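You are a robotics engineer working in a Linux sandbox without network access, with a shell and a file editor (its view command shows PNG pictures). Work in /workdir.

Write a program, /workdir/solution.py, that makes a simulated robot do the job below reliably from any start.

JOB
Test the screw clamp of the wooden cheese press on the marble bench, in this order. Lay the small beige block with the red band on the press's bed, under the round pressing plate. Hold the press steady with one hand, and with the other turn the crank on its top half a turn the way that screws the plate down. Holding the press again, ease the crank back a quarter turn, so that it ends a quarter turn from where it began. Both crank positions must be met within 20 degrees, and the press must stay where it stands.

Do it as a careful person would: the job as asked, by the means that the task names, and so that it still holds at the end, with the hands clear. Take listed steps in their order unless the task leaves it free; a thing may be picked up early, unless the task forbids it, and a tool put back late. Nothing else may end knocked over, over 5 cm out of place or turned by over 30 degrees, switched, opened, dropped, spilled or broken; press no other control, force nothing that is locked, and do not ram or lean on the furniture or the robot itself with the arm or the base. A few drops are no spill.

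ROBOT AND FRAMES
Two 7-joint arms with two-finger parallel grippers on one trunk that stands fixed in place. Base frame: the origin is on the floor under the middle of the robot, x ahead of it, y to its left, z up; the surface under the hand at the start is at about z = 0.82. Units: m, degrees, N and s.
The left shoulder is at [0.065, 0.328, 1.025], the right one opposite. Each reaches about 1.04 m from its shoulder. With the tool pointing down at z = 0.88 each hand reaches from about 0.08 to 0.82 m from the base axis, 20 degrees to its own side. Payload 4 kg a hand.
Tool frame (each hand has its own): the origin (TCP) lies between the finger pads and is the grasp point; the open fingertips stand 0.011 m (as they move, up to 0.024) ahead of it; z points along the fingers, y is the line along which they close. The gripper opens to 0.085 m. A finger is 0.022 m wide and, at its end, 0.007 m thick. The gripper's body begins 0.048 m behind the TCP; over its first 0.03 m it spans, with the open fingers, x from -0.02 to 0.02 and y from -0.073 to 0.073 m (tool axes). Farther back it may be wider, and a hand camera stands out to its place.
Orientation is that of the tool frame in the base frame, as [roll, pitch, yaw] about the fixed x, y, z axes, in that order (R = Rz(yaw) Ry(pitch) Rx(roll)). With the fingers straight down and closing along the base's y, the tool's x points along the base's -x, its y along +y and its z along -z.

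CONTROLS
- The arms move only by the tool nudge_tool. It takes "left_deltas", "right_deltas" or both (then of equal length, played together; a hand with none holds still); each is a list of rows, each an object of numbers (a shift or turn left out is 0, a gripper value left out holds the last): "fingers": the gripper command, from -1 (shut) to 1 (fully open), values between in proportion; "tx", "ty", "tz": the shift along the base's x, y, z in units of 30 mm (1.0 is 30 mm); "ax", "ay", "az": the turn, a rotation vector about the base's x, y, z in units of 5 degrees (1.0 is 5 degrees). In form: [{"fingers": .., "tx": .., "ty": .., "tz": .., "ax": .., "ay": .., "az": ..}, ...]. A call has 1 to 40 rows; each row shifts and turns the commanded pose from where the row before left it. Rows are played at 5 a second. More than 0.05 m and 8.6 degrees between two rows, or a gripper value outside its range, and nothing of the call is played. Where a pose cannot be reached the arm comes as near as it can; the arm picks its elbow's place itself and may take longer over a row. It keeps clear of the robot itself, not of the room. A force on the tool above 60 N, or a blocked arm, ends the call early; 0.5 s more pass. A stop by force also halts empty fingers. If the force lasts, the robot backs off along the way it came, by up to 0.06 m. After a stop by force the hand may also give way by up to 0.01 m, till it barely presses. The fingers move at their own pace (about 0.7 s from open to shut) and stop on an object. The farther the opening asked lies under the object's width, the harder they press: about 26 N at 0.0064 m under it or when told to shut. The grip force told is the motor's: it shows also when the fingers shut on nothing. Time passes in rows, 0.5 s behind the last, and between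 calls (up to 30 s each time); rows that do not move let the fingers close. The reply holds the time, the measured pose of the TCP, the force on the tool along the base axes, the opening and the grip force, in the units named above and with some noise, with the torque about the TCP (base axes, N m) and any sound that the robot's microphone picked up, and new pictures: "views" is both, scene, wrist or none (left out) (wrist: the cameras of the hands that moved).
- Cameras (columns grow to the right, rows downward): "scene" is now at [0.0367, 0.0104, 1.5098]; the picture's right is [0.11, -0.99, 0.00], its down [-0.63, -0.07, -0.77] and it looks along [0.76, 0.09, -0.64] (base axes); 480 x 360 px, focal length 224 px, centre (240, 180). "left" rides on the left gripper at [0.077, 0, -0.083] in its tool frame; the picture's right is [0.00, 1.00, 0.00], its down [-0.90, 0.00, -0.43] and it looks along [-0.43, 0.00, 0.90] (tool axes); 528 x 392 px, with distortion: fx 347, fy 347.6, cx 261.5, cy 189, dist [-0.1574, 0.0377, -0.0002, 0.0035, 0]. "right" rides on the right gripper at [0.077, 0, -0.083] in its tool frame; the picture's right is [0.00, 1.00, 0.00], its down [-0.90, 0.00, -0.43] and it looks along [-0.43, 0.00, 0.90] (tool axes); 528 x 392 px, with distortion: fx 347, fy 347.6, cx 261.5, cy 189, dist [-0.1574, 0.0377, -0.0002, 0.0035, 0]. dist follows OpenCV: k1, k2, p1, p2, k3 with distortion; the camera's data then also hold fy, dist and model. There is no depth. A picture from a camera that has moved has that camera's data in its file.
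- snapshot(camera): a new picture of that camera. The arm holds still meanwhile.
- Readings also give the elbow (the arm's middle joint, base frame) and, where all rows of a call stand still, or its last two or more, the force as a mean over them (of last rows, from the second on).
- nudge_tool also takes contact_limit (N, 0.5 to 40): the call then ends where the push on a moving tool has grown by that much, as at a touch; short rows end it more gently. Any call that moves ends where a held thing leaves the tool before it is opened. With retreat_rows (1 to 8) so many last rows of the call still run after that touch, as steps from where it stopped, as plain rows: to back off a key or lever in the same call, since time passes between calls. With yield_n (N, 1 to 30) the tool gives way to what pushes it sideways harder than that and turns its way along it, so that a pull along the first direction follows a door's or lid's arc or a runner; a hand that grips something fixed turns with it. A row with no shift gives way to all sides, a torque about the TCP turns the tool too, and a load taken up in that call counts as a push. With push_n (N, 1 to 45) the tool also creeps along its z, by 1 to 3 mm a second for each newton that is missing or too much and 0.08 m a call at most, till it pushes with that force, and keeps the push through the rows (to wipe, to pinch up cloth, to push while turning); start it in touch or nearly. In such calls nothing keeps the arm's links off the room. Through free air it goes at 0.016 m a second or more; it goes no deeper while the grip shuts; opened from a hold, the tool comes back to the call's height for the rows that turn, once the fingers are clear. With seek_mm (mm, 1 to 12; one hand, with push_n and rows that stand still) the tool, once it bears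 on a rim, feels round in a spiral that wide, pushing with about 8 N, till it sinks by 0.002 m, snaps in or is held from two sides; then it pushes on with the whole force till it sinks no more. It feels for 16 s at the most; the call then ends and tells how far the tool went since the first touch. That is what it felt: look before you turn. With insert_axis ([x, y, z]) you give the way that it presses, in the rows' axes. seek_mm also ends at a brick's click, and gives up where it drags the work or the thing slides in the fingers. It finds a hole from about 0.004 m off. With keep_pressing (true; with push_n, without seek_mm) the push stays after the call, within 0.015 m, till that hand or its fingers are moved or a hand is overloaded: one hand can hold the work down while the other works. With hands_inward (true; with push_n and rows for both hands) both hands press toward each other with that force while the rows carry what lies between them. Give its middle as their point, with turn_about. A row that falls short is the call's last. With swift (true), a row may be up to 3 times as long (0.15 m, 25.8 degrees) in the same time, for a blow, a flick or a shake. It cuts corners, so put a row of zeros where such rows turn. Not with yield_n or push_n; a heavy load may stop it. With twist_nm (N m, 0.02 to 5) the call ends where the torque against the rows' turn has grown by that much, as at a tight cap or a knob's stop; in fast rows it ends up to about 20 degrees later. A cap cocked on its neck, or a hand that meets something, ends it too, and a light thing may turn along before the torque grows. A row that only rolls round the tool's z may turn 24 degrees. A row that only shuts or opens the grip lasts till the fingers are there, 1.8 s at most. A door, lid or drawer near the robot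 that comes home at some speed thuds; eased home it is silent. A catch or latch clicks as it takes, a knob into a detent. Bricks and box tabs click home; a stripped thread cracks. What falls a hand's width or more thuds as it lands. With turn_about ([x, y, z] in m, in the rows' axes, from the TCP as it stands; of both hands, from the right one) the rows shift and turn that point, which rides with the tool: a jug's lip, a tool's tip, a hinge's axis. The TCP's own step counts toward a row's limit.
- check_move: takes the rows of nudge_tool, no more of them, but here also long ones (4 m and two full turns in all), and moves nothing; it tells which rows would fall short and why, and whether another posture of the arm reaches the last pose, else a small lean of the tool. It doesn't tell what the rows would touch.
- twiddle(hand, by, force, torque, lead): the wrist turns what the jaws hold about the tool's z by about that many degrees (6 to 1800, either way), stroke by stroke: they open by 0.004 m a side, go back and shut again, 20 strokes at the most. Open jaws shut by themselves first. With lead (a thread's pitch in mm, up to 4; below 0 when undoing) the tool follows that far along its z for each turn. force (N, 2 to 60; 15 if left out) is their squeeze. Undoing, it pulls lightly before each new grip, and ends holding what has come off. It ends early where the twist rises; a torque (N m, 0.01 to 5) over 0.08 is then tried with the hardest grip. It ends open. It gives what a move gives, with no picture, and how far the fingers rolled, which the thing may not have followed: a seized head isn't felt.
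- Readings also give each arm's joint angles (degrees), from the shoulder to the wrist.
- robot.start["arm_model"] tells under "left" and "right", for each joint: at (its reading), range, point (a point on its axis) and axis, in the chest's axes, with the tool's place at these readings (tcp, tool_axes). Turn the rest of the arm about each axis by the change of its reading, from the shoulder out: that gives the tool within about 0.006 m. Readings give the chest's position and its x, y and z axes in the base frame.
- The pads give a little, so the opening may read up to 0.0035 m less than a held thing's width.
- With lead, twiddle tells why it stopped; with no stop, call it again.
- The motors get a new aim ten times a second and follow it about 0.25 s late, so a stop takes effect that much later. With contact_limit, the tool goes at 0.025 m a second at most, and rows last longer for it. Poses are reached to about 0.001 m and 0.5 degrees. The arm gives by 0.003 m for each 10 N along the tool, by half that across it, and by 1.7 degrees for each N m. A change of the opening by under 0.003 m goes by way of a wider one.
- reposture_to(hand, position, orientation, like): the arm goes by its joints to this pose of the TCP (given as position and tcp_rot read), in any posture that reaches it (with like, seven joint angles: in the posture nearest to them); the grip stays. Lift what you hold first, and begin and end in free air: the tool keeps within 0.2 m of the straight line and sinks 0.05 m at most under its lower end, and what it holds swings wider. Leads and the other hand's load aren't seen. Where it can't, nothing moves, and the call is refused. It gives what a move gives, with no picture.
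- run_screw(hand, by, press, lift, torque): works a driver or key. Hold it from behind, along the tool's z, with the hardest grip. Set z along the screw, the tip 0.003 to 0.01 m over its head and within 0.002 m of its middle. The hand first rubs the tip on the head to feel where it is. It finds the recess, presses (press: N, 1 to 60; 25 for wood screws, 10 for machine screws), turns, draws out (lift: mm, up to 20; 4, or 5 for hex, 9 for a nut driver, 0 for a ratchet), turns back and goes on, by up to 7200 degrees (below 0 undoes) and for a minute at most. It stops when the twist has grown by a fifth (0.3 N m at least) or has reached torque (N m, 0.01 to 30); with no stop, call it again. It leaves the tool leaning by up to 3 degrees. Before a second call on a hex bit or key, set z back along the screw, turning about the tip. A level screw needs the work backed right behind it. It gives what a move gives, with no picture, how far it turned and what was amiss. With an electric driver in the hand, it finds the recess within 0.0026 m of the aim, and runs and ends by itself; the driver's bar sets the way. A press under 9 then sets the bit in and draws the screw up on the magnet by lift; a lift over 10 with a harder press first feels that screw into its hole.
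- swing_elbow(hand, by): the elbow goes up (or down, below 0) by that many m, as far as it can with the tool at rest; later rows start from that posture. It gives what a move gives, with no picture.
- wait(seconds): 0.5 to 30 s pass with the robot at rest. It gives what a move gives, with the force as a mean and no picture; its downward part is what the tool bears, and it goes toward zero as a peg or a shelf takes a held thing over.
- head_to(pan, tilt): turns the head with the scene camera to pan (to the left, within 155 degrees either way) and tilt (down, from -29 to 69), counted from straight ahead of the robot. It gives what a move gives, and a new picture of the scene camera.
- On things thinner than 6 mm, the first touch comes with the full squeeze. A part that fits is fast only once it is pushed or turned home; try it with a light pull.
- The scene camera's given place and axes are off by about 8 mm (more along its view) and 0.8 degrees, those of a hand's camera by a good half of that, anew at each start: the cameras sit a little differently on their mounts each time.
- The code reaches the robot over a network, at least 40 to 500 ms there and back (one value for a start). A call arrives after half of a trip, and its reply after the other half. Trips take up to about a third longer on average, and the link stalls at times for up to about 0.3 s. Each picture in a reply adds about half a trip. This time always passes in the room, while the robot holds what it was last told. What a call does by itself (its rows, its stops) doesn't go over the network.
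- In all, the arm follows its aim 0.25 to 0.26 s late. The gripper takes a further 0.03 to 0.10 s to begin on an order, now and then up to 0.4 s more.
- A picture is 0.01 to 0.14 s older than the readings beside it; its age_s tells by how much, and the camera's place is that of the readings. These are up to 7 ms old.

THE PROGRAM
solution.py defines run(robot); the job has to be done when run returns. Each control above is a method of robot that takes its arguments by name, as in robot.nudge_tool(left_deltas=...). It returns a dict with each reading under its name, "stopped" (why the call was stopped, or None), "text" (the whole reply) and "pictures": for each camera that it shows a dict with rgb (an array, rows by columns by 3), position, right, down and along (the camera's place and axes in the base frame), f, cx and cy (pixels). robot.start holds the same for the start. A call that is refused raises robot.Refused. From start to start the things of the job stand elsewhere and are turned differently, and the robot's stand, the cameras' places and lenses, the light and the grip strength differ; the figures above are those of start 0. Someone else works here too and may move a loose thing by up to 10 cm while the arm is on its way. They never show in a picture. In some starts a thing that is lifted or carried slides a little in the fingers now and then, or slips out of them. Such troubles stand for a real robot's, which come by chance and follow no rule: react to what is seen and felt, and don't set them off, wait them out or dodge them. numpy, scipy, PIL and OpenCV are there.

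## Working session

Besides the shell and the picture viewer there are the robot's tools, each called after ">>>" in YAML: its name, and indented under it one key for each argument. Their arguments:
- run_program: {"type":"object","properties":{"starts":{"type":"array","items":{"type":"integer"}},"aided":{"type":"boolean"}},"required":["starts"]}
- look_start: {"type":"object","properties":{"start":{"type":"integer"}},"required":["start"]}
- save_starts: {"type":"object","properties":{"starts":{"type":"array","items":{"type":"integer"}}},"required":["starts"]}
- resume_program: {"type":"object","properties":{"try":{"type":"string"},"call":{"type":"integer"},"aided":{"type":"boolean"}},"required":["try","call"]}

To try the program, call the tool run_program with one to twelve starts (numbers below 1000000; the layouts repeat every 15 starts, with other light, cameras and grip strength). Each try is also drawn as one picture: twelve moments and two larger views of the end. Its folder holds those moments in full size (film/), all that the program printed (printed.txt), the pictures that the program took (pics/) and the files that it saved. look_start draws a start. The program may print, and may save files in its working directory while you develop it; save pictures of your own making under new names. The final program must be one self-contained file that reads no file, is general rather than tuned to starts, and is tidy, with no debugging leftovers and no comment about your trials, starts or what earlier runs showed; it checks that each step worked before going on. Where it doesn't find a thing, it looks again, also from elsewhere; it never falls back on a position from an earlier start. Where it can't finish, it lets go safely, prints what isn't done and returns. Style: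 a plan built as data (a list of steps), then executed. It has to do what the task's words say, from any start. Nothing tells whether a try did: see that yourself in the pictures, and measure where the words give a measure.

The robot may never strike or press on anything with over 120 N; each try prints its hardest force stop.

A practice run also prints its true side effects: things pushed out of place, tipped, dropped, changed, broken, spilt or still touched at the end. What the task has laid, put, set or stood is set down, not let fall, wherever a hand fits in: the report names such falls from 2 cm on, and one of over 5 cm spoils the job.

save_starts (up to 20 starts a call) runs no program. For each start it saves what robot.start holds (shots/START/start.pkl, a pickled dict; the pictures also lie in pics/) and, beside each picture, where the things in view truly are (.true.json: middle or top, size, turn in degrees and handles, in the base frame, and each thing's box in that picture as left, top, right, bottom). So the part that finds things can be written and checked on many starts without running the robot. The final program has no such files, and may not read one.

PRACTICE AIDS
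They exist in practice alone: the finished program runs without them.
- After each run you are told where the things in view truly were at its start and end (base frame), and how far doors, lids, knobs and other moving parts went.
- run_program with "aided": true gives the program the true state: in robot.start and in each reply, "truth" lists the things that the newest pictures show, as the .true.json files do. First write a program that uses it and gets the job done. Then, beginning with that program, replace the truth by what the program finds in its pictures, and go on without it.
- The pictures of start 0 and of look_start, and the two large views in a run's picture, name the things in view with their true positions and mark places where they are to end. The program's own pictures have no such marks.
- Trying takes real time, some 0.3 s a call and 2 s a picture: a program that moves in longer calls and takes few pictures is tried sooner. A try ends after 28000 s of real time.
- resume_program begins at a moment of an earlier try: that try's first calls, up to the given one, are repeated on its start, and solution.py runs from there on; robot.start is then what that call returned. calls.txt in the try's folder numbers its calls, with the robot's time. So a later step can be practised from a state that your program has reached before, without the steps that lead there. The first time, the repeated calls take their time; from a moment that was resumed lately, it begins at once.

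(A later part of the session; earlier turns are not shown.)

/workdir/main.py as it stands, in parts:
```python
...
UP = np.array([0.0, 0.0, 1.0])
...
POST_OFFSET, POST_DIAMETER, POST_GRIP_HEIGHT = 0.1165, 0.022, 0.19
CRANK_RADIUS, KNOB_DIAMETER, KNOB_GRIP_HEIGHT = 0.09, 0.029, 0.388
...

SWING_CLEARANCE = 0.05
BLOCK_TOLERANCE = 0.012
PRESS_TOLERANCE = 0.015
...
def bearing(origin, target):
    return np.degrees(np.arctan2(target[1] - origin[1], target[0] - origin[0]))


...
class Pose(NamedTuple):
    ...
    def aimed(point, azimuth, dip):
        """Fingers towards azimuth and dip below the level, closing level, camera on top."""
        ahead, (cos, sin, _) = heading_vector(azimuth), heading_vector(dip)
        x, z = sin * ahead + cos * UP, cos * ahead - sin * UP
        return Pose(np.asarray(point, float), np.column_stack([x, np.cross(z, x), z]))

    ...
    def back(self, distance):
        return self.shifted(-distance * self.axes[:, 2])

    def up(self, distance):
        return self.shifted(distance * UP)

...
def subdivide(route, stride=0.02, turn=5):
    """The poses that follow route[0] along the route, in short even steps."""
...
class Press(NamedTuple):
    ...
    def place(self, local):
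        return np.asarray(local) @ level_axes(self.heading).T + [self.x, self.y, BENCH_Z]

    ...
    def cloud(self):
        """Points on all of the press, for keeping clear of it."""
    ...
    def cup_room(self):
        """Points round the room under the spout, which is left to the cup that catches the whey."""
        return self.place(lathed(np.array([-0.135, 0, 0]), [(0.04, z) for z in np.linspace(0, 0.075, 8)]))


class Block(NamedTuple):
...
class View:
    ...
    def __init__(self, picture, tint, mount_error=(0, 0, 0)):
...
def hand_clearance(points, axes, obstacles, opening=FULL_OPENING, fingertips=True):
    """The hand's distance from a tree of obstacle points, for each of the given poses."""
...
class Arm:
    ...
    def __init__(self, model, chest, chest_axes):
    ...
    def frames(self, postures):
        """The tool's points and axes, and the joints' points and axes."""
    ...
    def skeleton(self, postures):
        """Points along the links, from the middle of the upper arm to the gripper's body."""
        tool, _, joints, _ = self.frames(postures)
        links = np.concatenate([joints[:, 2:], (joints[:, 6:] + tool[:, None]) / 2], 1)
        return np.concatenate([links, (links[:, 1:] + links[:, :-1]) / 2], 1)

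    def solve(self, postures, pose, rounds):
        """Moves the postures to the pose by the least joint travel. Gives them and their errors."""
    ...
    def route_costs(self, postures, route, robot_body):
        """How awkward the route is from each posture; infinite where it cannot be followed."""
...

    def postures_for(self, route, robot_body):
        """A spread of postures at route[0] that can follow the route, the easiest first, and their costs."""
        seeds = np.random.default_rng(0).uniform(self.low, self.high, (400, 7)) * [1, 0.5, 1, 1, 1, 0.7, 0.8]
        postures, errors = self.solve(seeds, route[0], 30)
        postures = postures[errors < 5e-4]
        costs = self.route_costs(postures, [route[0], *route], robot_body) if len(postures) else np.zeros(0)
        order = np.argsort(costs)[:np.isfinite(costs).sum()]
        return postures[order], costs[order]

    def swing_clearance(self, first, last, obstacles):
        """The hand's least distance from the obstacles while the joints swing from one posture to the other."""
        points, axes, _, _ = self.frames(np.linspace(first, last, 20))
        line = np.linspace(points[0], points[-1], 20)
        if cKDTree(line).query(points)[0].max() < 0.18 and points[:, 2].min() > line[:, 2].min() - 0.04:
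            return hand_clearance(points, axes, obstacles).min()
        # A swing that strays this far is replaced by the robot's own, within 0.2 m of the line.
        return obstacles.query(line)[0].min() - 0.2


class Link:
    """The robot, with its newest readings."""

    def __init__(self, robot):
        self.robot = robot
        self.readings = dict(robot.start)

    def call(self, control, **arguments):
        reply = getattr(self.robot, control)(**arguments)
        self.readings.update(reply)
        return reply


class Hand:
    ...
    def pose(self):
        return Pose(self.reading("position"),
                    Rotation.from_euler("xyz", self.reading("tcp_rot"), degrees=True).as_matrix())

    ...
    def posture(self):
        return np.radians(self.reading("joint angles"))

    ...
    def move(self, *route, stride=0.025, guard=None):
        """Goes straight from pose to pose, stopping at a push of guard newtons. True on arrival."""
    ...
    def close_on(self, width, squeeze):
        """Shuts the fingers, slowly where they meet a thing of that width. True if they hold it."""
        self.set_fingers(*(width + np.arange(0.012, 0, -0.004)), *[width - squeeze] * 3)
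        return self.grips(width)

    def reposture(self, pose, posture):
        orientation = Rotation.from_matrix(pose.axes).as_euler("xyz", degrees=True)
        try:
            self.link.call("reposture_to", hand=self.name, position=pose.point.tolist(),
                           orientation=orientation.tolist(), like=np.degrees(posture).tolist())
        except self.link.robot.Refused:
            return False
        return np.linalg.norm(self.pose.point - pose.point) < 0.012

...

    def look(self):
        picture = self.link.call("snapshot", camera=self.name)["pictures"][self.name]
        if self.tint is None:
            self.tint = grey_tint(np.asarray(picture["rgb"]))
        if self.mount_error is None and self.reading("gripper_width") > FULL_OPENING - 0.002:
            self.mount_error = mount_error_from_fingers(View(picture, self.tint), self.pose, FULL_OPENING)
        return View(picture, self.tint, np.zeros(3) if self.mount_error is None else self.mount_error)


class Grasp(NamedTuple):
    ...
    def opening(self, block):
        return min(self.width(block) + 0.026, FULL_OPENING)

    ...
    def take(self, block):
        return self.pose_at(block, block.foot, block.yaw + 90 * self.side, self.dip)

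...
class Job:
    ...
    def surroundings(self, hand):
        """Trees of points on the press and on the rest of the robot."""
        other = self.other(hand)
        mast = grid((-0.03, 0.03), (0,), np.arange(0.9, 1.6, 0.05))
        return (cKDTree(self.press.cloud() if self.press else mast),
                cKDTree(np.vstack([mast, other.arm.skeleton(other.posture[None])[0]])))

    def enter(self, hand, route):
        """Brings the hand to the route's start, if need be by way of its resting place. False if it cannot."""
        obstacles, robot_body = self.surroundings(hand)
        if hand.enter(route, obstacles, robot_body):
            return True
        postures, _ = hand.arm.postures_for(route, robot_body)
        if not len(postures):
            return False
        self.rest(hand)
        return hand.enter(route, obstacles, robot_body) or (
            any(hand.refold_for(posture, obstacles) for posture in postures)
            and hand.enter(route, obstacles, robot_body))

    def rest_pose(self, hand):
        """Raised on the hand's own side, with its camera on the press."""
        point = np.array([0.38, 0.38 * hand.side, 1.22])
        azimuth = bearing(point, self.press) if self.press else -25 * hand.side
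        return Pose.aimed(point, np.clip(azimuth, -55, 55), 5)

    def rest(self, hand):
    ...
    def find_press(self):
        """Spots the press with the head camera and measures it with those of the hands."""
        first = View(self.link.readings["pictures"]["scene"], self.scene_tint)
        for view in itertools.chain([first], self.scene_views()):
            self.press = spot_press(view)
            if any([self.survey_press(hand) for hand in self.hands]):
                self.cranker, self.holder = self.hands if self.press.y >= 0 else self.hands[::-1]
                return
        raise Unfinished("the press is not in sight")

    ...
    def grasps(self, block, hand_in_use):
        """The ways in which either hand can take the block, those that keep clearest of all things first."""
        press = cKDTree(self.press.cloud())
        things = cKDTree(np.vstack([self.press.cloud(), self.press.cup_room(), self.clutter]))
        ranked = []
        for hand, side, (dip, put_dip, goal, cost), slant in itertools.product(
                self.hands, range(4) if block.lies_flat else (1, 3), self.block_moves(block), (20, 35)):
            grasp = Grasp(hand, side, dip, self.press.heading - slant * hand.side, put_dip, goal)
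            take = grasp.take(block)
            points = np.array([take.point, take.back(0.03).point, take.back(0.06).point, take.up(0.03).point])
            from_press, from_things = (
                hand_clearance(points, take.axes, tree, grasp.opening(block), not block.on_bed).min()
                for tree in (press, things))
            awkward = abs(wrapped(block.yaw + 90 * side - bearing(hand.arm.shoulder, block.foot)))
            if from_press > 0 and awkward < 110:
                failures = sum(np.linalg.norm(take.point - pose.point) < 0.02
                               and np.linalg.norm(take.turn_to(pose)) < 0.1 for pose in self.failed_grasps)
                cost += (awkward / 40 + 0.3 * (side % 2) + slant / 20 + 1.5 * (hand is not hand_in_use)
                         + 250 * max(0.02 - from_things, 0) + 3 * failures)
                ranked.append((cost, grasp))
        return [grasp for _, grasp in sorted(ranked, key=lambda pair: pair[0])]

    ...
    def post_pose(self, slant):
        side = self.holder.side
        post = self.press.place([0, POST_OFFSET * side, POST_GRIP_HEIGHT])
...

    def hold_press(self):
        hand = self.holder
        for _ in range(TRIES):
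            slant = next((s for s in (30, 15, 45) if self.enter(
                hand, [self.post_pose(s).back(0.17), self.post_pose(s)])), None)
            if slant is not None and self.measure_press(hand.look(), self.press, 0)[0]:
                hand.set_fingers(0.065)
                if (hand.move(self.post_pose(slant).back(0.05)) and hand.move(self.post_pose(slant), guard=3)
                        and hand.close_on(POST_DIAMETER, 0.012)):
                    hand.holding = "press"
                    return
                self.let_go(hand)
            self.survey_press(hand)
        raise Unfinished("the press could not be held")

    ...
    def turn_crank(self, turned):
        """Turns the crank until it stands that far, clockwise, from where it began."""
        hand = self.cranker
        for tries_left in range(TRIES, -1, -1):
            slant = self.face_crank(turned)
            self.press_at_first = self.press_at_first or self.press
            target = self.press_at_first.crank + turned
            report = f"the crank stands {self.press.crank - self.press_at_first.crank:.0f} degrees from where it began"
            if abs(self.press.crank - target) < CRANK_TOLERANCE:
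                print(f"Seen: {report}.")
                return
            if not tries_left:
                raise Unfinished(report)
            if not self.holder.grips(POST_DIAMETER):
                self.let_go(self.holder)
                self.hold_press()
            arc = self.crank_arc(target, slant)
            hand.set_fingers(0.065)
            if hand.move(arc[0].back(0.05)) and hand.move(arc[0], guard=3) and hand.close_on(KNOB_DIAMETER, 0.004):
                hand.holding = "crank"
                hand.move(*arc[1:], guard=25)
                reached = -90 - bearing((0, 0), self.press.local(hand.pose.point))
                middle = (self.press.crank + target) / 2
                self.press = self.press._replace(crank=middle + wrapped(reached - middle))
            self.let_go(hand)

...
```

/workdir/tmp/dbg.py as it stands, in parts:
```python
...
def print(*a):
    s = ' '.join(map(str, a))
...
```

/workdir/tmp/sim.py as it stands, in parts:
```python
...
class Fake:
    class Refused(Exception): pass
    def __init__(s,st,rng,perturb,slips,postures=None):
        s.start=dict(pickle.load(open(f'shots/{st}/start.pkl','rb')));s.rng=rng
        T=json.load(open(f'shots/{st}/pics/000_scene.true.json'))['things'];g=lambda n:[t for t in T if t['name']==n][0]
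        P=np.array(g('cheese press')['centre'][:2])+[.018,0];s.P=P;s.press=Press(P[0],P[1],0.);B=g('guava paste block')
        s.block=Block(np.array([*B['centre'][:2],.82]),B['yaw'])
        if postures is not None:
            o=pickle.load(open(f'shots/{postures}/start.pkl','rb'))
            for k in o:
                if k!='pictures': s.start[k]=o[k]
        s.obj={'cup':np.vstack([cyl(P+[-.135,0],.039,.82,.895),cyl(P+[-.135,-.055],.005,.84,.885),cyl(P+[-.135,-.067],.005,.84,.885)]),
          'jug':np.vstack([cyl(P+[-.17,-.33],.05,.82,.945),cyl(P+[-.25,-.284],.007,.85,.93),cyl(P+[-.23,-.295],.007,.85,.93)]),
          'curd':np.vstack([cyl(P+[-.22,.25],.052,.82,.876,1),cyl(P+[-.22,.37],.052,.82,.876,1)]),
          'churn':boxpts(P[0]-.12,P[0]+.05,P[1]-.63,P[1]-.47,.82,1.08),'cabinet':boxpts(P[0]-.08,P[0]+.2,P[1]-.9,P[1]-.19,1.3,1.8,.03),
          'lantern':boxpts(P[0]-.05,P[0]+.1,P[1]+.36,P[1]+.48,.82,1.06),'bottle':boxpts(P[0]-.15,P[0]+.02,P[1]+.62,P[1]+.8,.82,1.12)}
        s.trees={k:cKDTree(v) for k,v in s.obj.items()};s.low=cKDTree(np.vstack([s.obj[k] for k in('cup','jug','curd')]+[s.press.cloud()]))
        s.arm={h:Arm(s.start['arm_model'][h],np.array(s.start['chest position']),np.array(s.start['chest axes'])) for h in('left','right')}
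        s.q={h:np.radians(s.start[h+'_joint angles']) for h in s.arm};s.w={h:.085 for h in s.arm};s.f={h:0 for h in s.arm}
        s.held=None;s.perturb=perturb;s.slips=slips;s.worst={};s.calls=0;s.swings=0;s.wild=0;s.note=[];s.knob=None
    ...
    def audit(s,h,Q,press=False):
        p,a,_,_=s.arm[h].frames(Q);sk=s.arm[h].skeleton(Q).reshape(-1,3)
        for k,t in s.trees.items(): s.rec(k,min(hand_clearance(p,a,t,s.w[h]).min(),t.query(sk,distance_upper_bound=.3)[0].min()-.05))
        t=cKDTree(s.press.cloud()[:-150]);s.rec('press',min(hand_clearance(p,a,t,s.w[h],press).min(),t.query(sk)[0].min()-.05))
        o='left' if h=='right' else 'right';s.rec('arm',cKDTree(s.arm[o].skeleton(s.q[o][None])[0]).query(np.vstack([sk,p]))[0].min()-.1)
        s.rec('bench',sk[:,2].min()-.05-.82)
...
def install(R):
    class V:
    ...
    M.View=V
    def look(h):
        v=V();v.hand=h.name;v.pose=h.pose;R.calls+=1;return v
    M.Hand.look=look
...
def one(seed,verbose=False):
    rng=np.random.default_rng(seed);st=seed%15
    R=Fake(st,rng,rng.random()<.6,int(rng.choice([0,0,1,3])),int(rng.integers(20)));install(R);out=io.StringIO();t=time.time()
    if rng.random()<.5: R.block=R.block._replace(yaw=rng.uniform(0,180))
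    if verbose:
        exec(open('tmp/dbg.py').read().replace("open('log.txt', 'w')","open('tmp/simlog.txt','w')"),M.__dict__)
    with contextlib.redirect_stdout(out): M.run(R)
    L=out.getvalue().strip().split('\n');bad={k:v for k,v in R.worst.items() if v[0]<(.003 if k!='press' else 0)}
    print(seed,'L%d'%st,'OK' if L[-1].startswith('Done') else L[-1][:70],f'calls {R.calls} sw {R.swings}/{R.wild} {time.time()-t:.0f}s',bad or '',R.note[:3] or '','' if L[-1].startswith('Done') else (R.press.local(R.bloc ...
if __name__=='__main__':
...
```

```bash
cd /workdir; sed -n '/#1[0-9] /p;/#2[0-9] /p' tmp/simlog.txt | cut -c1-150
```

```text
  #10 nudge_tool right n=4 t=0 p=[0.412 0.099 0.875] F=[0. 0. 0.] w=0.0580/0 q=[ 14  37 -36 116  61   1 -26]
  #11 nudge_tool right n=3 t=0 p=[0.418 0.119 0.848] F=[0. 0. 0.] w=0.0580/0 q=[ 24  39 -25 114  59  -5 -26]
  #12 nudge_tool right n=6 t=0 p=[0.418 0.119 0.848] F=[0. 0. 0.] w=0.0300/25 q=[ 24  39 -25 114  59  -5 -26]
  #13 nudge_tool right n=16 t=0 p=[0.45  0.16  0.988] F=[0. 0. 0.] w=0.0300/25 q=[ 46  32 -26  91  60  47 -84]
  #14 nudge_tool right n=8 t=0 p=[0.605 0.11  0.988] F=[0. 0. 0.] w=0.0300/25 q=[ 29  38 -29  80  56  42 -63]
  #15 nudge_tool right n=22 t=0 p=[0.605 0.11  0.961] F=[0. 0. 0.] w=0.0300/25 q=[ 30  40 -26  83  59  38 -67] STOPPED touch
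  #16 nudge_tool right n=1 t=0 p=[0.605 0.11  0.961] F=[0. 0. 0.] w=0.0520/0 q=[ 30  40 -26  83  59  38 -67]
#17 nudge_tool right n=4 t=0 p=[0.571 0.097 1.008] F=[0. 0. 0.] w=0.0520/0 q=[ 29  33 -29  86  55  42 -65]
    #18 nudge_tool right n=7 t=0 p=[0.499 0.071 1.009] F=[0. 0. 0.] w=0.0520/0 q=[  52   28  -11  123  124   52 -151]
    #19 nudge_tool right n=3 t=0 p=[0.532 0.083 1.004] F=[0. 0. 0.] w=0.0520/0 q=[  49   27   -9  113  113   37 -135]
  #20 nudge_tool right n=1 t=0 p=[0.532 0.083 1.004] F=[0. 0. 0.] w=0.0580/0 q=[  49   27   -9  113  113   37 -135]
  #21 nudge_tool right n=2 t=0 p=[0.532 0.083 1.004] F=[0. 0. 0.] w=0.0580/0 q=[  49   27   -9  113  113   37 -135]
  #22 nudge_tool right n=4 t=0 p=[0.577 0.099 0.976] F=[0. 0. 0.] w=0.0580/0 q=[  46   34   -8  107  119   35 -137]
  #23 nudge_tool right n=3 t=0 p=[0.605 0.11  0.959] F=[0. 0. 0.] w=0.0580/0 q=[  45   38   -7  103  121   34 -138]
  #24 nudge_tool right n=6 t=0 p=[0.605 0.11  0.959] F=[0. 0. 0.] w=0.0300/25 q=[  45   38   -7  103  121   34 -138]
  #25 nudge_tool right n=2 t=0 p=[0.605 0.11  0.967] F=[0. 0. 0.] w=0.0300/25 q=[  45   37   -7  103  119   33 -136]
  #26 nudge_tool right n=5 t=0 p=[0.663 0.048 0.967] F=[0. 0. 0.] w=0.0300/25 q=[  33   37   -8  103  133   28 -142]
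  #27 nudge_tool right n=13 t=0 p=[0.663 0.048 0.963] F=[0. 0. 0.] w=0.0200/0 q=[  33   38   -9  103  134   28 -143] STOPPED left the tool
  #28 nudge_tool right n=1 t=0 p=[0.663 0.048 0.963] F=[0. 0. 0.] w=0.0420/0 q=[  33   38   -9  103  134   28 -143]
#29 nudge_tool right n=4 t=0 p=[0.615 0.03  0.993] F=[0. 0. 0.] w=0.0420/0 q=[  35   30   -9  111  131   29 -143]
```

```bash
cd /workdir; python3 - <<'E'
s=open('main.py').read()
old=s[s.index('    def swing_clearance('):s.index('class Link:')]
new='''    def swing_costs(self, firsts, lasts, obstacles):
        """The cost of swinging the joints from the first postures to the last; infinite near an obstacle."""
        swings = np.linspace(firsts, lasts, 20, axis=1)
        points, axes, _, _ = self.frames(swings.reshape(-1, 7))
        clearances = hand_clearance(points, axes, obstacles).reshape(len(swings), -1).min(1)
        points = points.reshape(len(swings), -1, 3)
        line = np.linspace(points[0, 0], points[0, -1], 20)
        # A swing that strays is replaced by one of the robot's own, within 0.2 m of the line.
        strays = (cKDTree(line).query(points)[0].max(1) > 0.18) | (points[..., 2].min(1) < line[:, 2].min() - 0.04)
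        clearances[strays] = obstacles.query(line)[0].min() - 0.2
        return np.where(clearances > 0.05, 4 + 8 * strays + np.linalg.norm(lasts - firsts, axis=1), np.inf)


'''
s=s.replace(old,new)
s=s.replace('SWING_CLEARANCE = 0.05\n','')
old=s[s.index('    def postures_for('):s.index('    def swing_costs(')]
new='''    def postures_for(self, route, robot_body):
        """A spread of postures at route[0] that can follow the route, and their costs."""
        seeds = np.random.default_rng(0).uniform(self.low, self.high, (400, 7)) * [1, 0.5, 1, 1, 1, 0.7, 0.8]
        postures, errors = self.solve(seeds, route[0], 30)
        postures = postures[errors < 5e-4]
        costs = self.route_costs(postures, [route[0], *route], robot_body) if len(postures) else np.zeros(0)
        return postures[costs < np.inf], costs[costs < np.inf]

'''
s=s.replace(old,new)
old=s[s.index('    def reposture('):s.index('    def look(self):')]
new='''    def swing(self, pose, postures, costs, most=np.inf):
        """Swings the joints to the cheapest of these postures at the pose, if it costs under most."""
        orientation = Rotation.from_matrix(pose.axes).as_euler("xyz", degrees=True)
        for best in np.argsort(costs)[:min(3, (costs < most).sum())]:
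            try:
                self.link.call("reposture_to", hand=self.name, position=pose.point.tolist(),
                               orientation=orientation.tolist(), like=np.degrees(postures[best]).tolist())
            except self.link.robot.Refused:
                continue
            return np.linalg.norm(self.pose.point - pose.point) < 0.012
        return False

    def enter(self, route, obstacles, robot_body):
        """Goes to route[0], straight or by a swing, in a posture that can follow the rest. False if it cannot."""
        way = subdivide([self.pose, route[0]])
        clearances = hand_clearance(np.array([p.point for p in way]), np.array([p.axes for p in way]), obstacles)
        straight_cost = np.inf
        if clearances.min() > min(0.02, clearances[0] - 0.003, clearances[-1] - 0.003):
            straight_cost = self.arm.route_costs(self.posture[None], [self.pose, *route], robot_body)[0]
        postures, costs = self.arm.postures_for(route, robot_body)
        if len(postures) and self.swing(
                route[0], postures, costs + self.arm.swing_costs(self.posture[None], postures, obstacles),
                straight_cost):
            return True
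        return straight_cost < np.inf and self.move(route[0])

    def refold_for(self, route, obstacles, robot_body):
        """Changes the arm's posture on the spot to one from which it can swing to the route. True if done."""
        postures, costs = self.arm.postures_for(route, robot_body)
        here, errors = self.arm.solve(postures, self.pose, 40)
        fit = errors < 5e-4
        return fit.any() and self.swing(
            self.pose, here[fit], costs[fit] + self.arm.swing_costs(self.posture[None], here[fit], obstacles)
            + self.arm.swing_costs(here[fit], postures[fit], obstacles))

'''
s=s.replace(old,new)
old=s[s.index('    def enter(self, hand, route):'):s.index('    def rest_pose(')]
new='''    def enter(self, hand, route):
        """Brings the hand to the route's start, if need be by way of its resting place. False if it cannot."""
        obstacles, robot_body = self.surroundings(hand)
        if hand.enter(route, obstacles, robot_body):
            return True
        if not len(hand.arm.postures_for(route, robot_body)[0]):
            return False
        self.rest(hand)
        return hand.enter(route, obstacles, robot_body) or (
            hand.refold_for(route, obstacles, robot_body) and hand.enter(route, obstacles, robot_body))

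'''
s=s.replace(old,new)
s=s.replace("take.back(0.06).point, take.up(0.03).point])","take.back(0.06).point,\n                               take.up(0.008 if block.on_bed else 0.03).point])")
open('main.py','w').write(s)
t=open('tmp/sim.py').read()
t=t.replace("sk=s.arm[h].skeleton(Q).reshape(-1,3)","sk=s.arm[h].skeleton(Q)[:,[0,1,2,3,6,7,8,9]].reshape(-1,3)")
open('tmp/sim.py','w').write(t)
E
cat > tmp/batch.sh <<'E'
#!/bin/bash
export OMP_NUM_THREADS=1 OPENBLAS_NUM_THREADS=1
timeout 570 python3 tmp/sim.py $1 $2 2 > tmp/a.txt 2>&1 & timeout 570 python3 tmp/sim.py $(($1+1)) $2 2 > tmp/b.txt 2>&1; wait
cat tmp/a.txt tmp/b.txt | sort -n > tmp/all.txt; echo "ran $(wc -l < tmp/all.txt), plain OK $(grep -cE 'OK calls [0-9]+ sw [0-9/]+ [0-9]+s *$' tmp/all.txt)"; grep -vE 'OK calls [0-9]+ sw [0-9/]+ [0-9]+s *$' tmp/all.txt
E
chmod +x tmp/batch.sh; tmp/batch.sh 0 66
```

```text
ran 60, plain OK 52
1 L1 OK calls 116 sw 11/0 31s {'press': (-0.001, 36)}  
7 L7 OK calls 107 sw 8/0 19s {'jug': (0.001, 16)}  
22 L7 OK calls 119 sw 5/0 19s {'jug': (-0.002, 16)}  
30 L0 OK calls 120 sw 10/0 15s {'cup': (-0.01, 53)}  
35 L5 Stopped: the block lies where neither hand can take it. Not done: lay  calls 62 sw 2/0 10s   (array([-0.094, -0.064,  0.   ]), 136, 0.02)
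37 L7 OK calls 105 sw 5/0 19s {'jug': (-0.006, 16)}  
41 L11 Stopped: the block lies where neither hand can take it. Not done: lay  calls 68 sw 4/0 10s   (array([-0.098,  0.073,  0.   ]), 19, 0.02)
52 L7 OK calls 88 sw 7/0 18s {'jug': (0.001, 16)}  
```

```bash
cd /workdir; grep -h STOPPED runs/0{08,09,10}_*/log.txt | grep -v 'left the tool' | sed -E 's/.*nudge_tool ([a-z]+) n=([0-9]+).*stopped in row ([0-9]+)[^:]*: (.{30}).*/n=\2 row \3 \4/' | sort | uniq -c; echo; echo "forces >2.5 N when not holding:"; grep -H 'nudge_tool\|reposture' runs/0{08,09,10}_*/log.txt | python3 -c "
import sys,re,numpy as np
for l in sys.stdin:
    m=re.search(r'F=\[(.*?)\] w=([0-9.]+)/(\d+)',l)
    if m and np.linalg.norm(np.array(m[1].split(),float))>2.5 and int(m[3])<4: print(l[:150].strip())
"; echo; for r in runs/0{08,09,10}_*; do echo $r $(grep -E 'w=0.0(19|20)' $r/log.txt | sed -E 's/.*F=(\[[^]]*\]).*/\1/' | tr '\n' ' ') '|' $(grep -E 'left n=3[5-9].*w=0.02' $r/log.txt | sed -E 's/.*F=(\[[^]]*\]) w=([^ ]*).*/\1 \2/') '| None:' $(grep -c 'find_block.*None' $r/log.txt) $(grep -c 'measure_press.*\[False' $r/log.txt) $(grep -c 'mount_error.*None' $r/log.txt); done
```

```text
     11 n=13 row 7 the force on the tool changed 
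      2 n=13 row 8 the force on the tool changed 
      1 n=22 row 13 the force on the tool changed 
      7 n=22 row 15 the force on the tool changed 
      3 n=22 row 16 the force on the tool changed 
      2 n=22 row 17 the force on the tool changed 

forces >2.5 N when not holding:

runs/008_start3 [ 0.7 -2.5 -0.8] [ 1. -2.5 0.5] | [-7.6 -1.1 -1.3] 0.0280/18 | None: 0 0 0
runs/008_start5 [ 0.8 -3.3 0.6] [-0.6 -4.2 0.6] | [-5.1 0.4 -1.6] 0.0277/8 | None: 0 0 0
runs/008_start7 | | None: 0 0 0
runs/008_start9 [ 0.9 -2.1 -0.5] [ 0.5 -4.2 0.8] | [-4.7 -1.8 0.4] 0.0276/8 | None: 0 0 0
runs/009_start1 [-0.4 0.7 0.6] [-2. 1.7 -0.8] | [-7.4 0.9 -0.5] 0.0278/16 | None: 0 0 0
runs/009_start2 [ 0.3 -3.7 0.5] [-0.1 1.2 0.2] | [-5.7 -1.3 -2.6] 0.0275/10 | None: 0 0 0
runs/009_start4 [-1. 1.4 0. ] [-2.5 1.7 0.2] | [-5.7 0.1 -0.5] 0.0277/13 | None: 0 0 0
runs/009_start7 [0.1 0.2 1. ] [0.2 1.2 0.1] | [-4.6 -1.3 0.1] 0.0280/8 | None: 0 0 0
runs/010_start10 [ 0.6 -2.4 1.4] [ 1.2 -2.2 -0.3] | [-6. -1. 0.5] 0.0276/10 | None: 1 0 0
runs/010_start11 [ 1. -2.2 0.1] [ 1.8 -2.9 0.3] | [-7. 0.5 -0.2] 0.0276/12 | None: 0 0 0
runs/010_start12 | | None: 0 0 0
runs/010_start13 [-1.3 -2.2 0.7] [ 1.1 -2.6 -0.1] | [-5.9 -2.8 -1.2] 0.0280/9 | None: 0 0 0
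runs/010_start14 [ 1. -3.6 1.4] [ 0.1 -2.3 -0.7] | [-5.8 -3.2 -2.8] 0.0280/9 | None: 0 0 0
runs/010_start6 [0. 0.6 1. ] [-0.2 -0.6 -0.4] | [-5.7 1.6 -3.1] 0.0276/14 | None: 0 0 0
runs/010_start8 [ 2.2 -2.4 0.2] [ 1.3 -1.6 0.6] | [-6.2 3.5 -1.5] 0.0277/14 | None: 1 0 0
```

```bash
cd /workdir; for r in runs/009_* runs/010_start{6,8,10,11,13,14}; do echo $r $(sed -n '/draw the hands back/,/Done: hold the press\./p' $r/log.txt | grep -E 'measure_press|w=0.0(19|20)' | sed -E 's/.*=> .* (Press\([^)]*\))/\1/; s/.*p=(\[[^]]*\]) F=(\[[^]]*\]).*/\1 \2/' | tr '\n' ' ') $(grep mount_error $r/log.txt | sed -E 's/.*=> (\[[^]]*\]).*/\1/'| tail -1); done
```

```text
runs/009_start1 Press(0.7226,0.0512,h-0.4,c-0.3,d-0.0003) [ 0.719 -0.068 1.014] [-0.4 0.7 0.6] [-0.001 0.001 -0.01 ]
runs/009_start2 Press(0.7207,0.1018,h0.3,c-0.5,d-0.0002) [ 0.72 -0.017 1.011] [ 0.3 -3.7 0.5] [ 0. 0. -0.004]
runs/009_start4 Press(0.6726,0.0500,h-0.3,c-0.4,d-0.0002) [ 0.669 -0.068 1.011] [-1. 1.4 0. ] [ 0.003 -0.005 0.005]
runs/009_start7 Press(0.9214,0.1002,h-0.2,c-0.7,d-0.0003) [ 0.918 -0.018 1.01 ] [0.1 0.2 1. ] [ 0.001 -0.005 0. ]
runs/010_start6 Press(0.7233,0.1009,h-0.4,c-0.4,d-0.0004) [ 0.72 -0.017 1.011] [0. 0.6 1. ] [-0.003 -0.001 -0.001]
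runs/010_start8 Press(0.7710,0.0525,h-0.0,c-0.7,d-0.0003) [ 0.768 -0.068 1.011] [ 2.2 -2.4 0.2] [-0.004 0.002 0.004]
runs/010_start10 Press(0.7207,0.1511,h0.0,c-0.2,d-0.0006) [0.716 0.031 1.01 ] [ 0.6 -2.4 1.4] [-0.002 -0.004 -0.001]
runs/010_start11 Press(0.7693,0.0514,h0.5,c-0.2,d-0.0004) [ 0.768 -0.069 1.012] [ 1. -2.2 0.1] [ 0. -0.004 0.01 ]
runs/010_start13 Press(0.6720,0.1010,h-0.2,c-0.2,d-0.0003) [ 0.669 -0.017 1.011] [-1.3 -2.2 0.7] [-0.001 -0.004 0.001]
runs/010_start14 Press(0.6702,0.1017,h0.4,c-0.2,d-0.0001) [ 0.669 -0.018 1.011] [ 1. -3.6 1.4] [ 0.005 -0.002 -0. ]
```

```bash
cd /workdir; python3 - <<'E'
s=open('main.py').read()
s=s.replace('''        things = cKDTree(np.vstack([self.press.cloud(), self.press.cup_room(), self.clutter]))
''','''        things = cKDTree(np.vstack([self.press.cloud(), self.press.cup_room(), self.clutter]))
        # Smooth things show only in part, so they may reach higher than they were seen to.
        doubtful = cKDTree(np.vstack([self.clutter + rise * UP for rise in (0, 0.03, 0.06)]))
''')
s=s.replace('''            from_press, from_things = (
                hand_clearance(points, take.axes, tree, grasp.opening(block), not block.on_bed).min()
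                for tree in (press, things))
''','''            from_press, from_things, from_doubtful = (
                hand_clearance(points, take.axes, tree, grasp.opening(block), not block.on_bed).min()
                for tree in (press, things, doubtful))
''')
s=s.replace("+ 250 * max(0.02 - from_things, 0) + 3 * failures)","+ 250 * max(0.02 - from_things, 0) + 50 * max(0.05 - from_doubtful, 0) + 3 * failures)")
s=s.replace('''                if (hand.move(self.post_pose(slant).back(0.05)) and hand.move(self.post_pose(slant), guard=3)
                        and hand.close_on(POST_DIAMETER, 0.012)):''','''                if hand.move(self.post_pose(slant), guard=3) and hand.close_on(POST_DIAMETER, 0.012):''')
s=s.replace("if hand.move(arc[0].back(0.05)) and hand.move(arc[0], guard=3) and hand.close_on(KNOB_DIAMETER, 0.004):","if hand.move(arc[0], guard=3) and hand.close_on(KNOB_DIAMETER, 0.004):")
s=s.replace("self.hands if self.press.y >= 0 else","self.hands if self.press.y > -0.2 else")
open('main.py','w').write(s)
t=open('tmp/sim.py').read()
t=t.replace("def __init__(s,st,rng,perturb,slips,postures=None):","def __init__(s,st,rng,perturb,slips,postures=None,newP=None):")
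t=t.replace("""        if postures is not None:""","""        if newP is not None:
            d=np.array(newP[:2])-P;P=P+d;s.P=P;s.press=Press(P[0],P[1],newP[2]);s.block=Block(s.press.place([rng.uniform(-.31,-.21),rng.uniform(-.18,.1),0]),rng.uniform(0,180))
        if postures is not None:""")
t=t.replace("int(rng.integers(20)));install(R)","int(rng.integers(20)),(rng.uniform(.62,.95),rng.uniform(-.15,.25),rng.uniform(-8,8)) if seed>=1000 else None);install(R)")
t=t.replace("print(seed,'L%d'%st,","print(seed,'L%d'%st if seed<1000 else str(np.array(R.press[:3]).round(2).tolist()).replace(' ',''),")
open('tmp/sim.py','w').write(t)
E
tmp/batch.sh 1000 1060
```

```text
ran 57, plain OK 42
1003 [0.78,0.11,4.03] OK calls 115 sw 7/0 23s {'press': (-0.001, 53)}  
1008 [0.69,0.24,7.73] OK calls 98 sw 10/0 16s {'churn': (-0.016, 58)}  
1009 [0.64,-0.04,5.21] OK calls 115 sw 9/0 22s {'press': (-0.001, 53)}  
1010 [0.92,0.24,5.58] Stopped: the left hand cannot get back to its resting place. Not done: calls 8 sw 0/0 2s  ['short#2', 'short#2', 'short#2'] (array([-0.235, -0.065,  0.   ]), 116, 0.02)
1014 [0.92,0.25,0.18] Stopped: the left hand cannot get back to its resting place. Not done: calls 8 sw 0/0 2s  ['short#2', 'short#2', 'short#2'] (array([-0.287,  0.056,  0.   ]), 117, 0.02)
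1021 [0.95,-0.1,-5.21] Stopped: the crank could not be seen or reached. Not done: turn the cr calls 68 sw 3/0 45s   (array([ 0.   , -0.   ,  0.115]), 15, 0.02)
1028 [0.84,-0.08,5.41] OK calls 143 sw 14/1 25s {'press': (-0.001, 80)}  
1031 [0.84,0.12,-4.82] Stopped: the block lies where neither hand can take it. Not done: lay  calls 44 sw 2/0 6s   (array([-0.035, -0.07 ,  0.115]), 65, 0.032)
1037 [0.82,0.03,1.27] OK calls 154 sw 11/0 23s {'cup': (-0.004, 89)}  
1041 [0.91,0.03,2.62] OK calls 86 sw 8/1 20s {'press': (-0.001, 21)}  
1044 [0.63,0.22,4.47] Stopped: the block lies where neither hand can take it. Not done: lay  calls 82 sw 3/0 17s   (array([-0.099, -0.076,  0.   ]), 87, 0.02)
1048 [0.93,-0.06,3.47] Stopped: the crank could not be seen or reached. Not done: turn the cr calls 72 sw 3/0 29s   (array([ 0.   , -0.   ,  0.115]), 23, 0.02)
1050 [0.95,-0.12,-3.3] Stopped: the crank could not be seen or reached. Not done: turn the cr calls 89 sw 8/0 56s {'cup': (-0.011, 33)}  (array([-0.   , -0.   ,  0.115]), 107, 0.02)
1052 [0.76,0.22,6.28] OK calls 101 sw 12/0 20s {'churn': (-0.012, 100)}  
1053 [0.89,-0.09,4.81] Stopped: the crank could not be seen or reached. Not done: turn the cr calls 73 sw 4/0 25s   (array([-0.   ,  0.   ,  0.115]), 205, 0.02)
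```

```bash
cd /workdir; python3 - <<'E'
s=open('main.py').read()
s=s.replace('''        azimuth = bearing(point, self.press) if self.press else -25 * hand.side
        return Pose.aimed(point, np.clip(azimuth, -55, 55), 5)''','''        inward = -hand.side * bearing(point, self.press) if self.press else 0
        return Pose.aimed(point, -hand.side * np.clip(inward, 32, 55), 5)''')
s=s.replace('''                self.cranker, self.holder = self.hands if self.press.y > -0.2 else self.hands[::-1]
''','''                left_reaches = np.linalg.norm(self.hands[0].arm.shoulder[:2] - self.press[:2]) < 0.9
                self.cranker, self.holder = self.hands if left_reaches else self.hands[::-1]
''')
open('main.py','w').write(s)
t=open('tmp/sim.py').read()
t=t.replace("bad={k:v for k,v in R.worst.items() if v[0]<(.003 if k!='press' else 0)}","bad={k:v for k,v in R.worst.items() if v[0]<{'press':0,'cup':.003,'jug':.01,'curd':.003,'wild_churn':0,'wild_cabinet':0,'wild_lantern':0}.get(k,.04)}")
t=t.replace("    def look(h):\n        v=V();v.hand=h.name;v.pose=h.pose;R.calls+=1;return v","    def look(h):\n        v=V();v.hand=h.name;v.pose=h.pose;h.link.call('snapshot',camera=h.name);return v")
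open('tmp/sim.py','w').write(t)
E
for k in 1008 1003 1041; do python3 tmp/sim.py v $k > tmp/o.txt; cat tmp/o.txt | tail -1; for n in $(tail -1 tmp/o.txt | grep -oE ', [0-9]+\)' | tr -d ', )'); do grep -B3 "#$n " tmp/simlog.txt | cut -c1-170; done; done
```

```text
1008 [0.69,0.24,7.73] Seen: the crank stands 88 degrees from where it began. calls 98 sw 11/0 17s {'cabinet': (0.009, 39), 'churn': (-0.016, 58)}  (array([ 0.   , -0.   ,  0.115]), 118, 0.02)
#38 nudge_tool right n=4 t=0 p=[0.604 0.154 1.008] F=[0. 0. 0.] w=0.0700/0 q=[ 60  38  24  75  -7  33 -12]
> locate_block right [0.643 0.174 0.935]
  > enter right [Pose([0.536 0.118 1.009],az28,dip22)]
    #39 reposture_to right n=0 t=0 p=[ 0.38 -0.38  1.22] F=[0. 0. 0.] w=0.0700/0 q=[ 60 -59  73 117 -29  54  87]
#57 reposture_to right n=0 t=0 p=[ 0.38 -0.38  1.22] F=[0. 0. 0.] w=0.0700/0 q=[ 58 -25 107 117 -58  88 122]
Done: draw the hands back.
> enter right [Pose([0.575 0.026 1.055],az38,dip15),Pose([0.705 0.126 1.011],az38,dip15)]
  #58 reposture_to right n=0 t=0 p=[0.575 0.026 1.055] F=[0. 0. 0.] w=0.0700/0 q=[ 13  27 -25 126   0 -45  12]
1003 [0.78,0.11,4.03] Seen: the crank stands 88 degrees from where it began. calls 115 sw 7/0 13s {'press': (-0.001, 53), 'churn': (0.027, 74)}  (array([ 0.   , -0.   ,  0.115]), 114, 0.02)
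< take_block  => Block([ 0.572 -0.02   0.82 ],129.0,0.02) (0.1s) 
> carry_block Block([ 0.572 -0.02   0.82 ],129.0,0.02) Grasp(right,s3,dip62,az24,pd62,[0.73  0.048 0.935])
  #52 nudge_tool right n=10 t=0 p=[ 0.572 -0.011  0.988] F=[0. 0. 0.] w=0.0480/25 q=[  -5   44  -71   90 -113  -59  123]
  #53 nudge_tool right n=8 t=0 p=[0.723 0.046 0.988] F=[0. 0. 0.] w=0.0480/25 q=[  10   60  -66   51 -112  -69  146]
< locate_block  => [right,Block([0.783 0.114 0.935],114.0,0.02)] (0.5s) 
Seen: the block lies 0 mm from the middle of the bed.
Done: lay the block under the plate.
#74 reposture_to right n=0 t=0 p=[ 0.38 -0.38  1.22] F=[0. 0. 0.] w=0.0700/0 q=[-124   30  -80  117  -57   77  118]
1041 [0.91,0.03,2.62] Seen: the crank stands 88 degrees from where it began. calls 85 sw 8/0 12s {'press': (-0.001, 21), 'cabinet': (-0.013, 55)}  (array([ 0.   , -0.   ,  0.115]), 163, 0.02)
< take_block  => Block([0.649 0.078 0.82 ],126.7,0.02) (0.1s) 
> carry_block Block([0.649 0.078 0.82 ],126.7,0.02) Grasp(left,s2,dip62,az-17,pd62,[0.851 0.087 0.935])
  #20 nudge_tool left n=13 t=0 p=[0.687 0.127 0.988] F=[0. 0. 0.] w=0.0300/25 q=[-143  -36 -143   80  -35   46   26]
  #21 nudge_tool left n=8 t=0 p=[0.844 0.089 0.988] F=[0. 0. 0.] w=0.0300/25 q=[-158  -61 -145   26  -36   69   11]
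#52 nudge_tool right n=1 t=0 p=[ 0.795 -0.174  1.252] F=[0. 0. 0.] w=0.0650/0 q=[  28   41   68   73 -112   77   87]
#53 nudge_tool right n=8 t=0 p=[ 0.916 -0.063  1.208] F=[0. 0. 0.] w=0.0650/0 q=[  23   58   64   42 -117   61   71]
#54 nudge_tool right n=6 t=0 p=[ 0.916 -0.063  1.208] F=[0. 0. 0.] w=0.0270/10 q=[  23   58   64   42 -117   61   71]
#55 nudge_tool right n=38 t=0 p=[0.913 0.117 1.208] F=[0. 0. 0.] w=0.0270/10 q=[ 43  68  94  18 -69  39 -17]
```

```bash
cd /workdir; tmp/batch.sh 100 145
```

```text
ran 45, plain OK 33
102 L12 OK calls 118 sw 9/0 15s {'cabinet': (0.038, 117)}  
105 L0 OK calls 84 sw 8/0 12s {'cabinet': (0.023, 25)}  
108 L3 Stopped: the block lies where neither hand can take it. Not done: lay  calls 49 sw 3/0 5s   (array([-0.1  , -0.076,  0.   ]), 165, 0.032)
112 L7 OK calls 156 sw 8/0 26s {'cup': (-0.013, 72)}  
117 L12 OK calls 83 sw 7/0 15s {'cabinet': (0.038, 82)}  
127 L7 Stopped: the block lies where neither hand can take it. Not done: lay  calls 44 sw 3/0 8s   (array([-0.098, -0.086,  0.   ]), 29, 0.02)
128 L8 Stopped: the block lies where neither hand can take it. Not done: lay  calls 30 sw 1/0 4s   (array([-0.096, -0.075,  0.   ]), 179, 0.02)
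132 L12 OK calls 98 sw 8/0 15s {'cabinet': (0.038, 97)}  
135 L0 OK calls 125 sw 10/0 24s {'cabinet': (0.022, 39)}  
139 L4 OK calls 152 sw 13/0 38s {'press': (-0.001, 90)}  
143 L8 Stopped: the block lies where neither hand can take it. Not done: lay  calls 44 sw 2/0 5s   (array([-0.094, -0.083,  0.   ]), 54, 0.02)
144 L9 OK calls 84 sw 7/0 12s {'press': (-0.001, 21)}  
```

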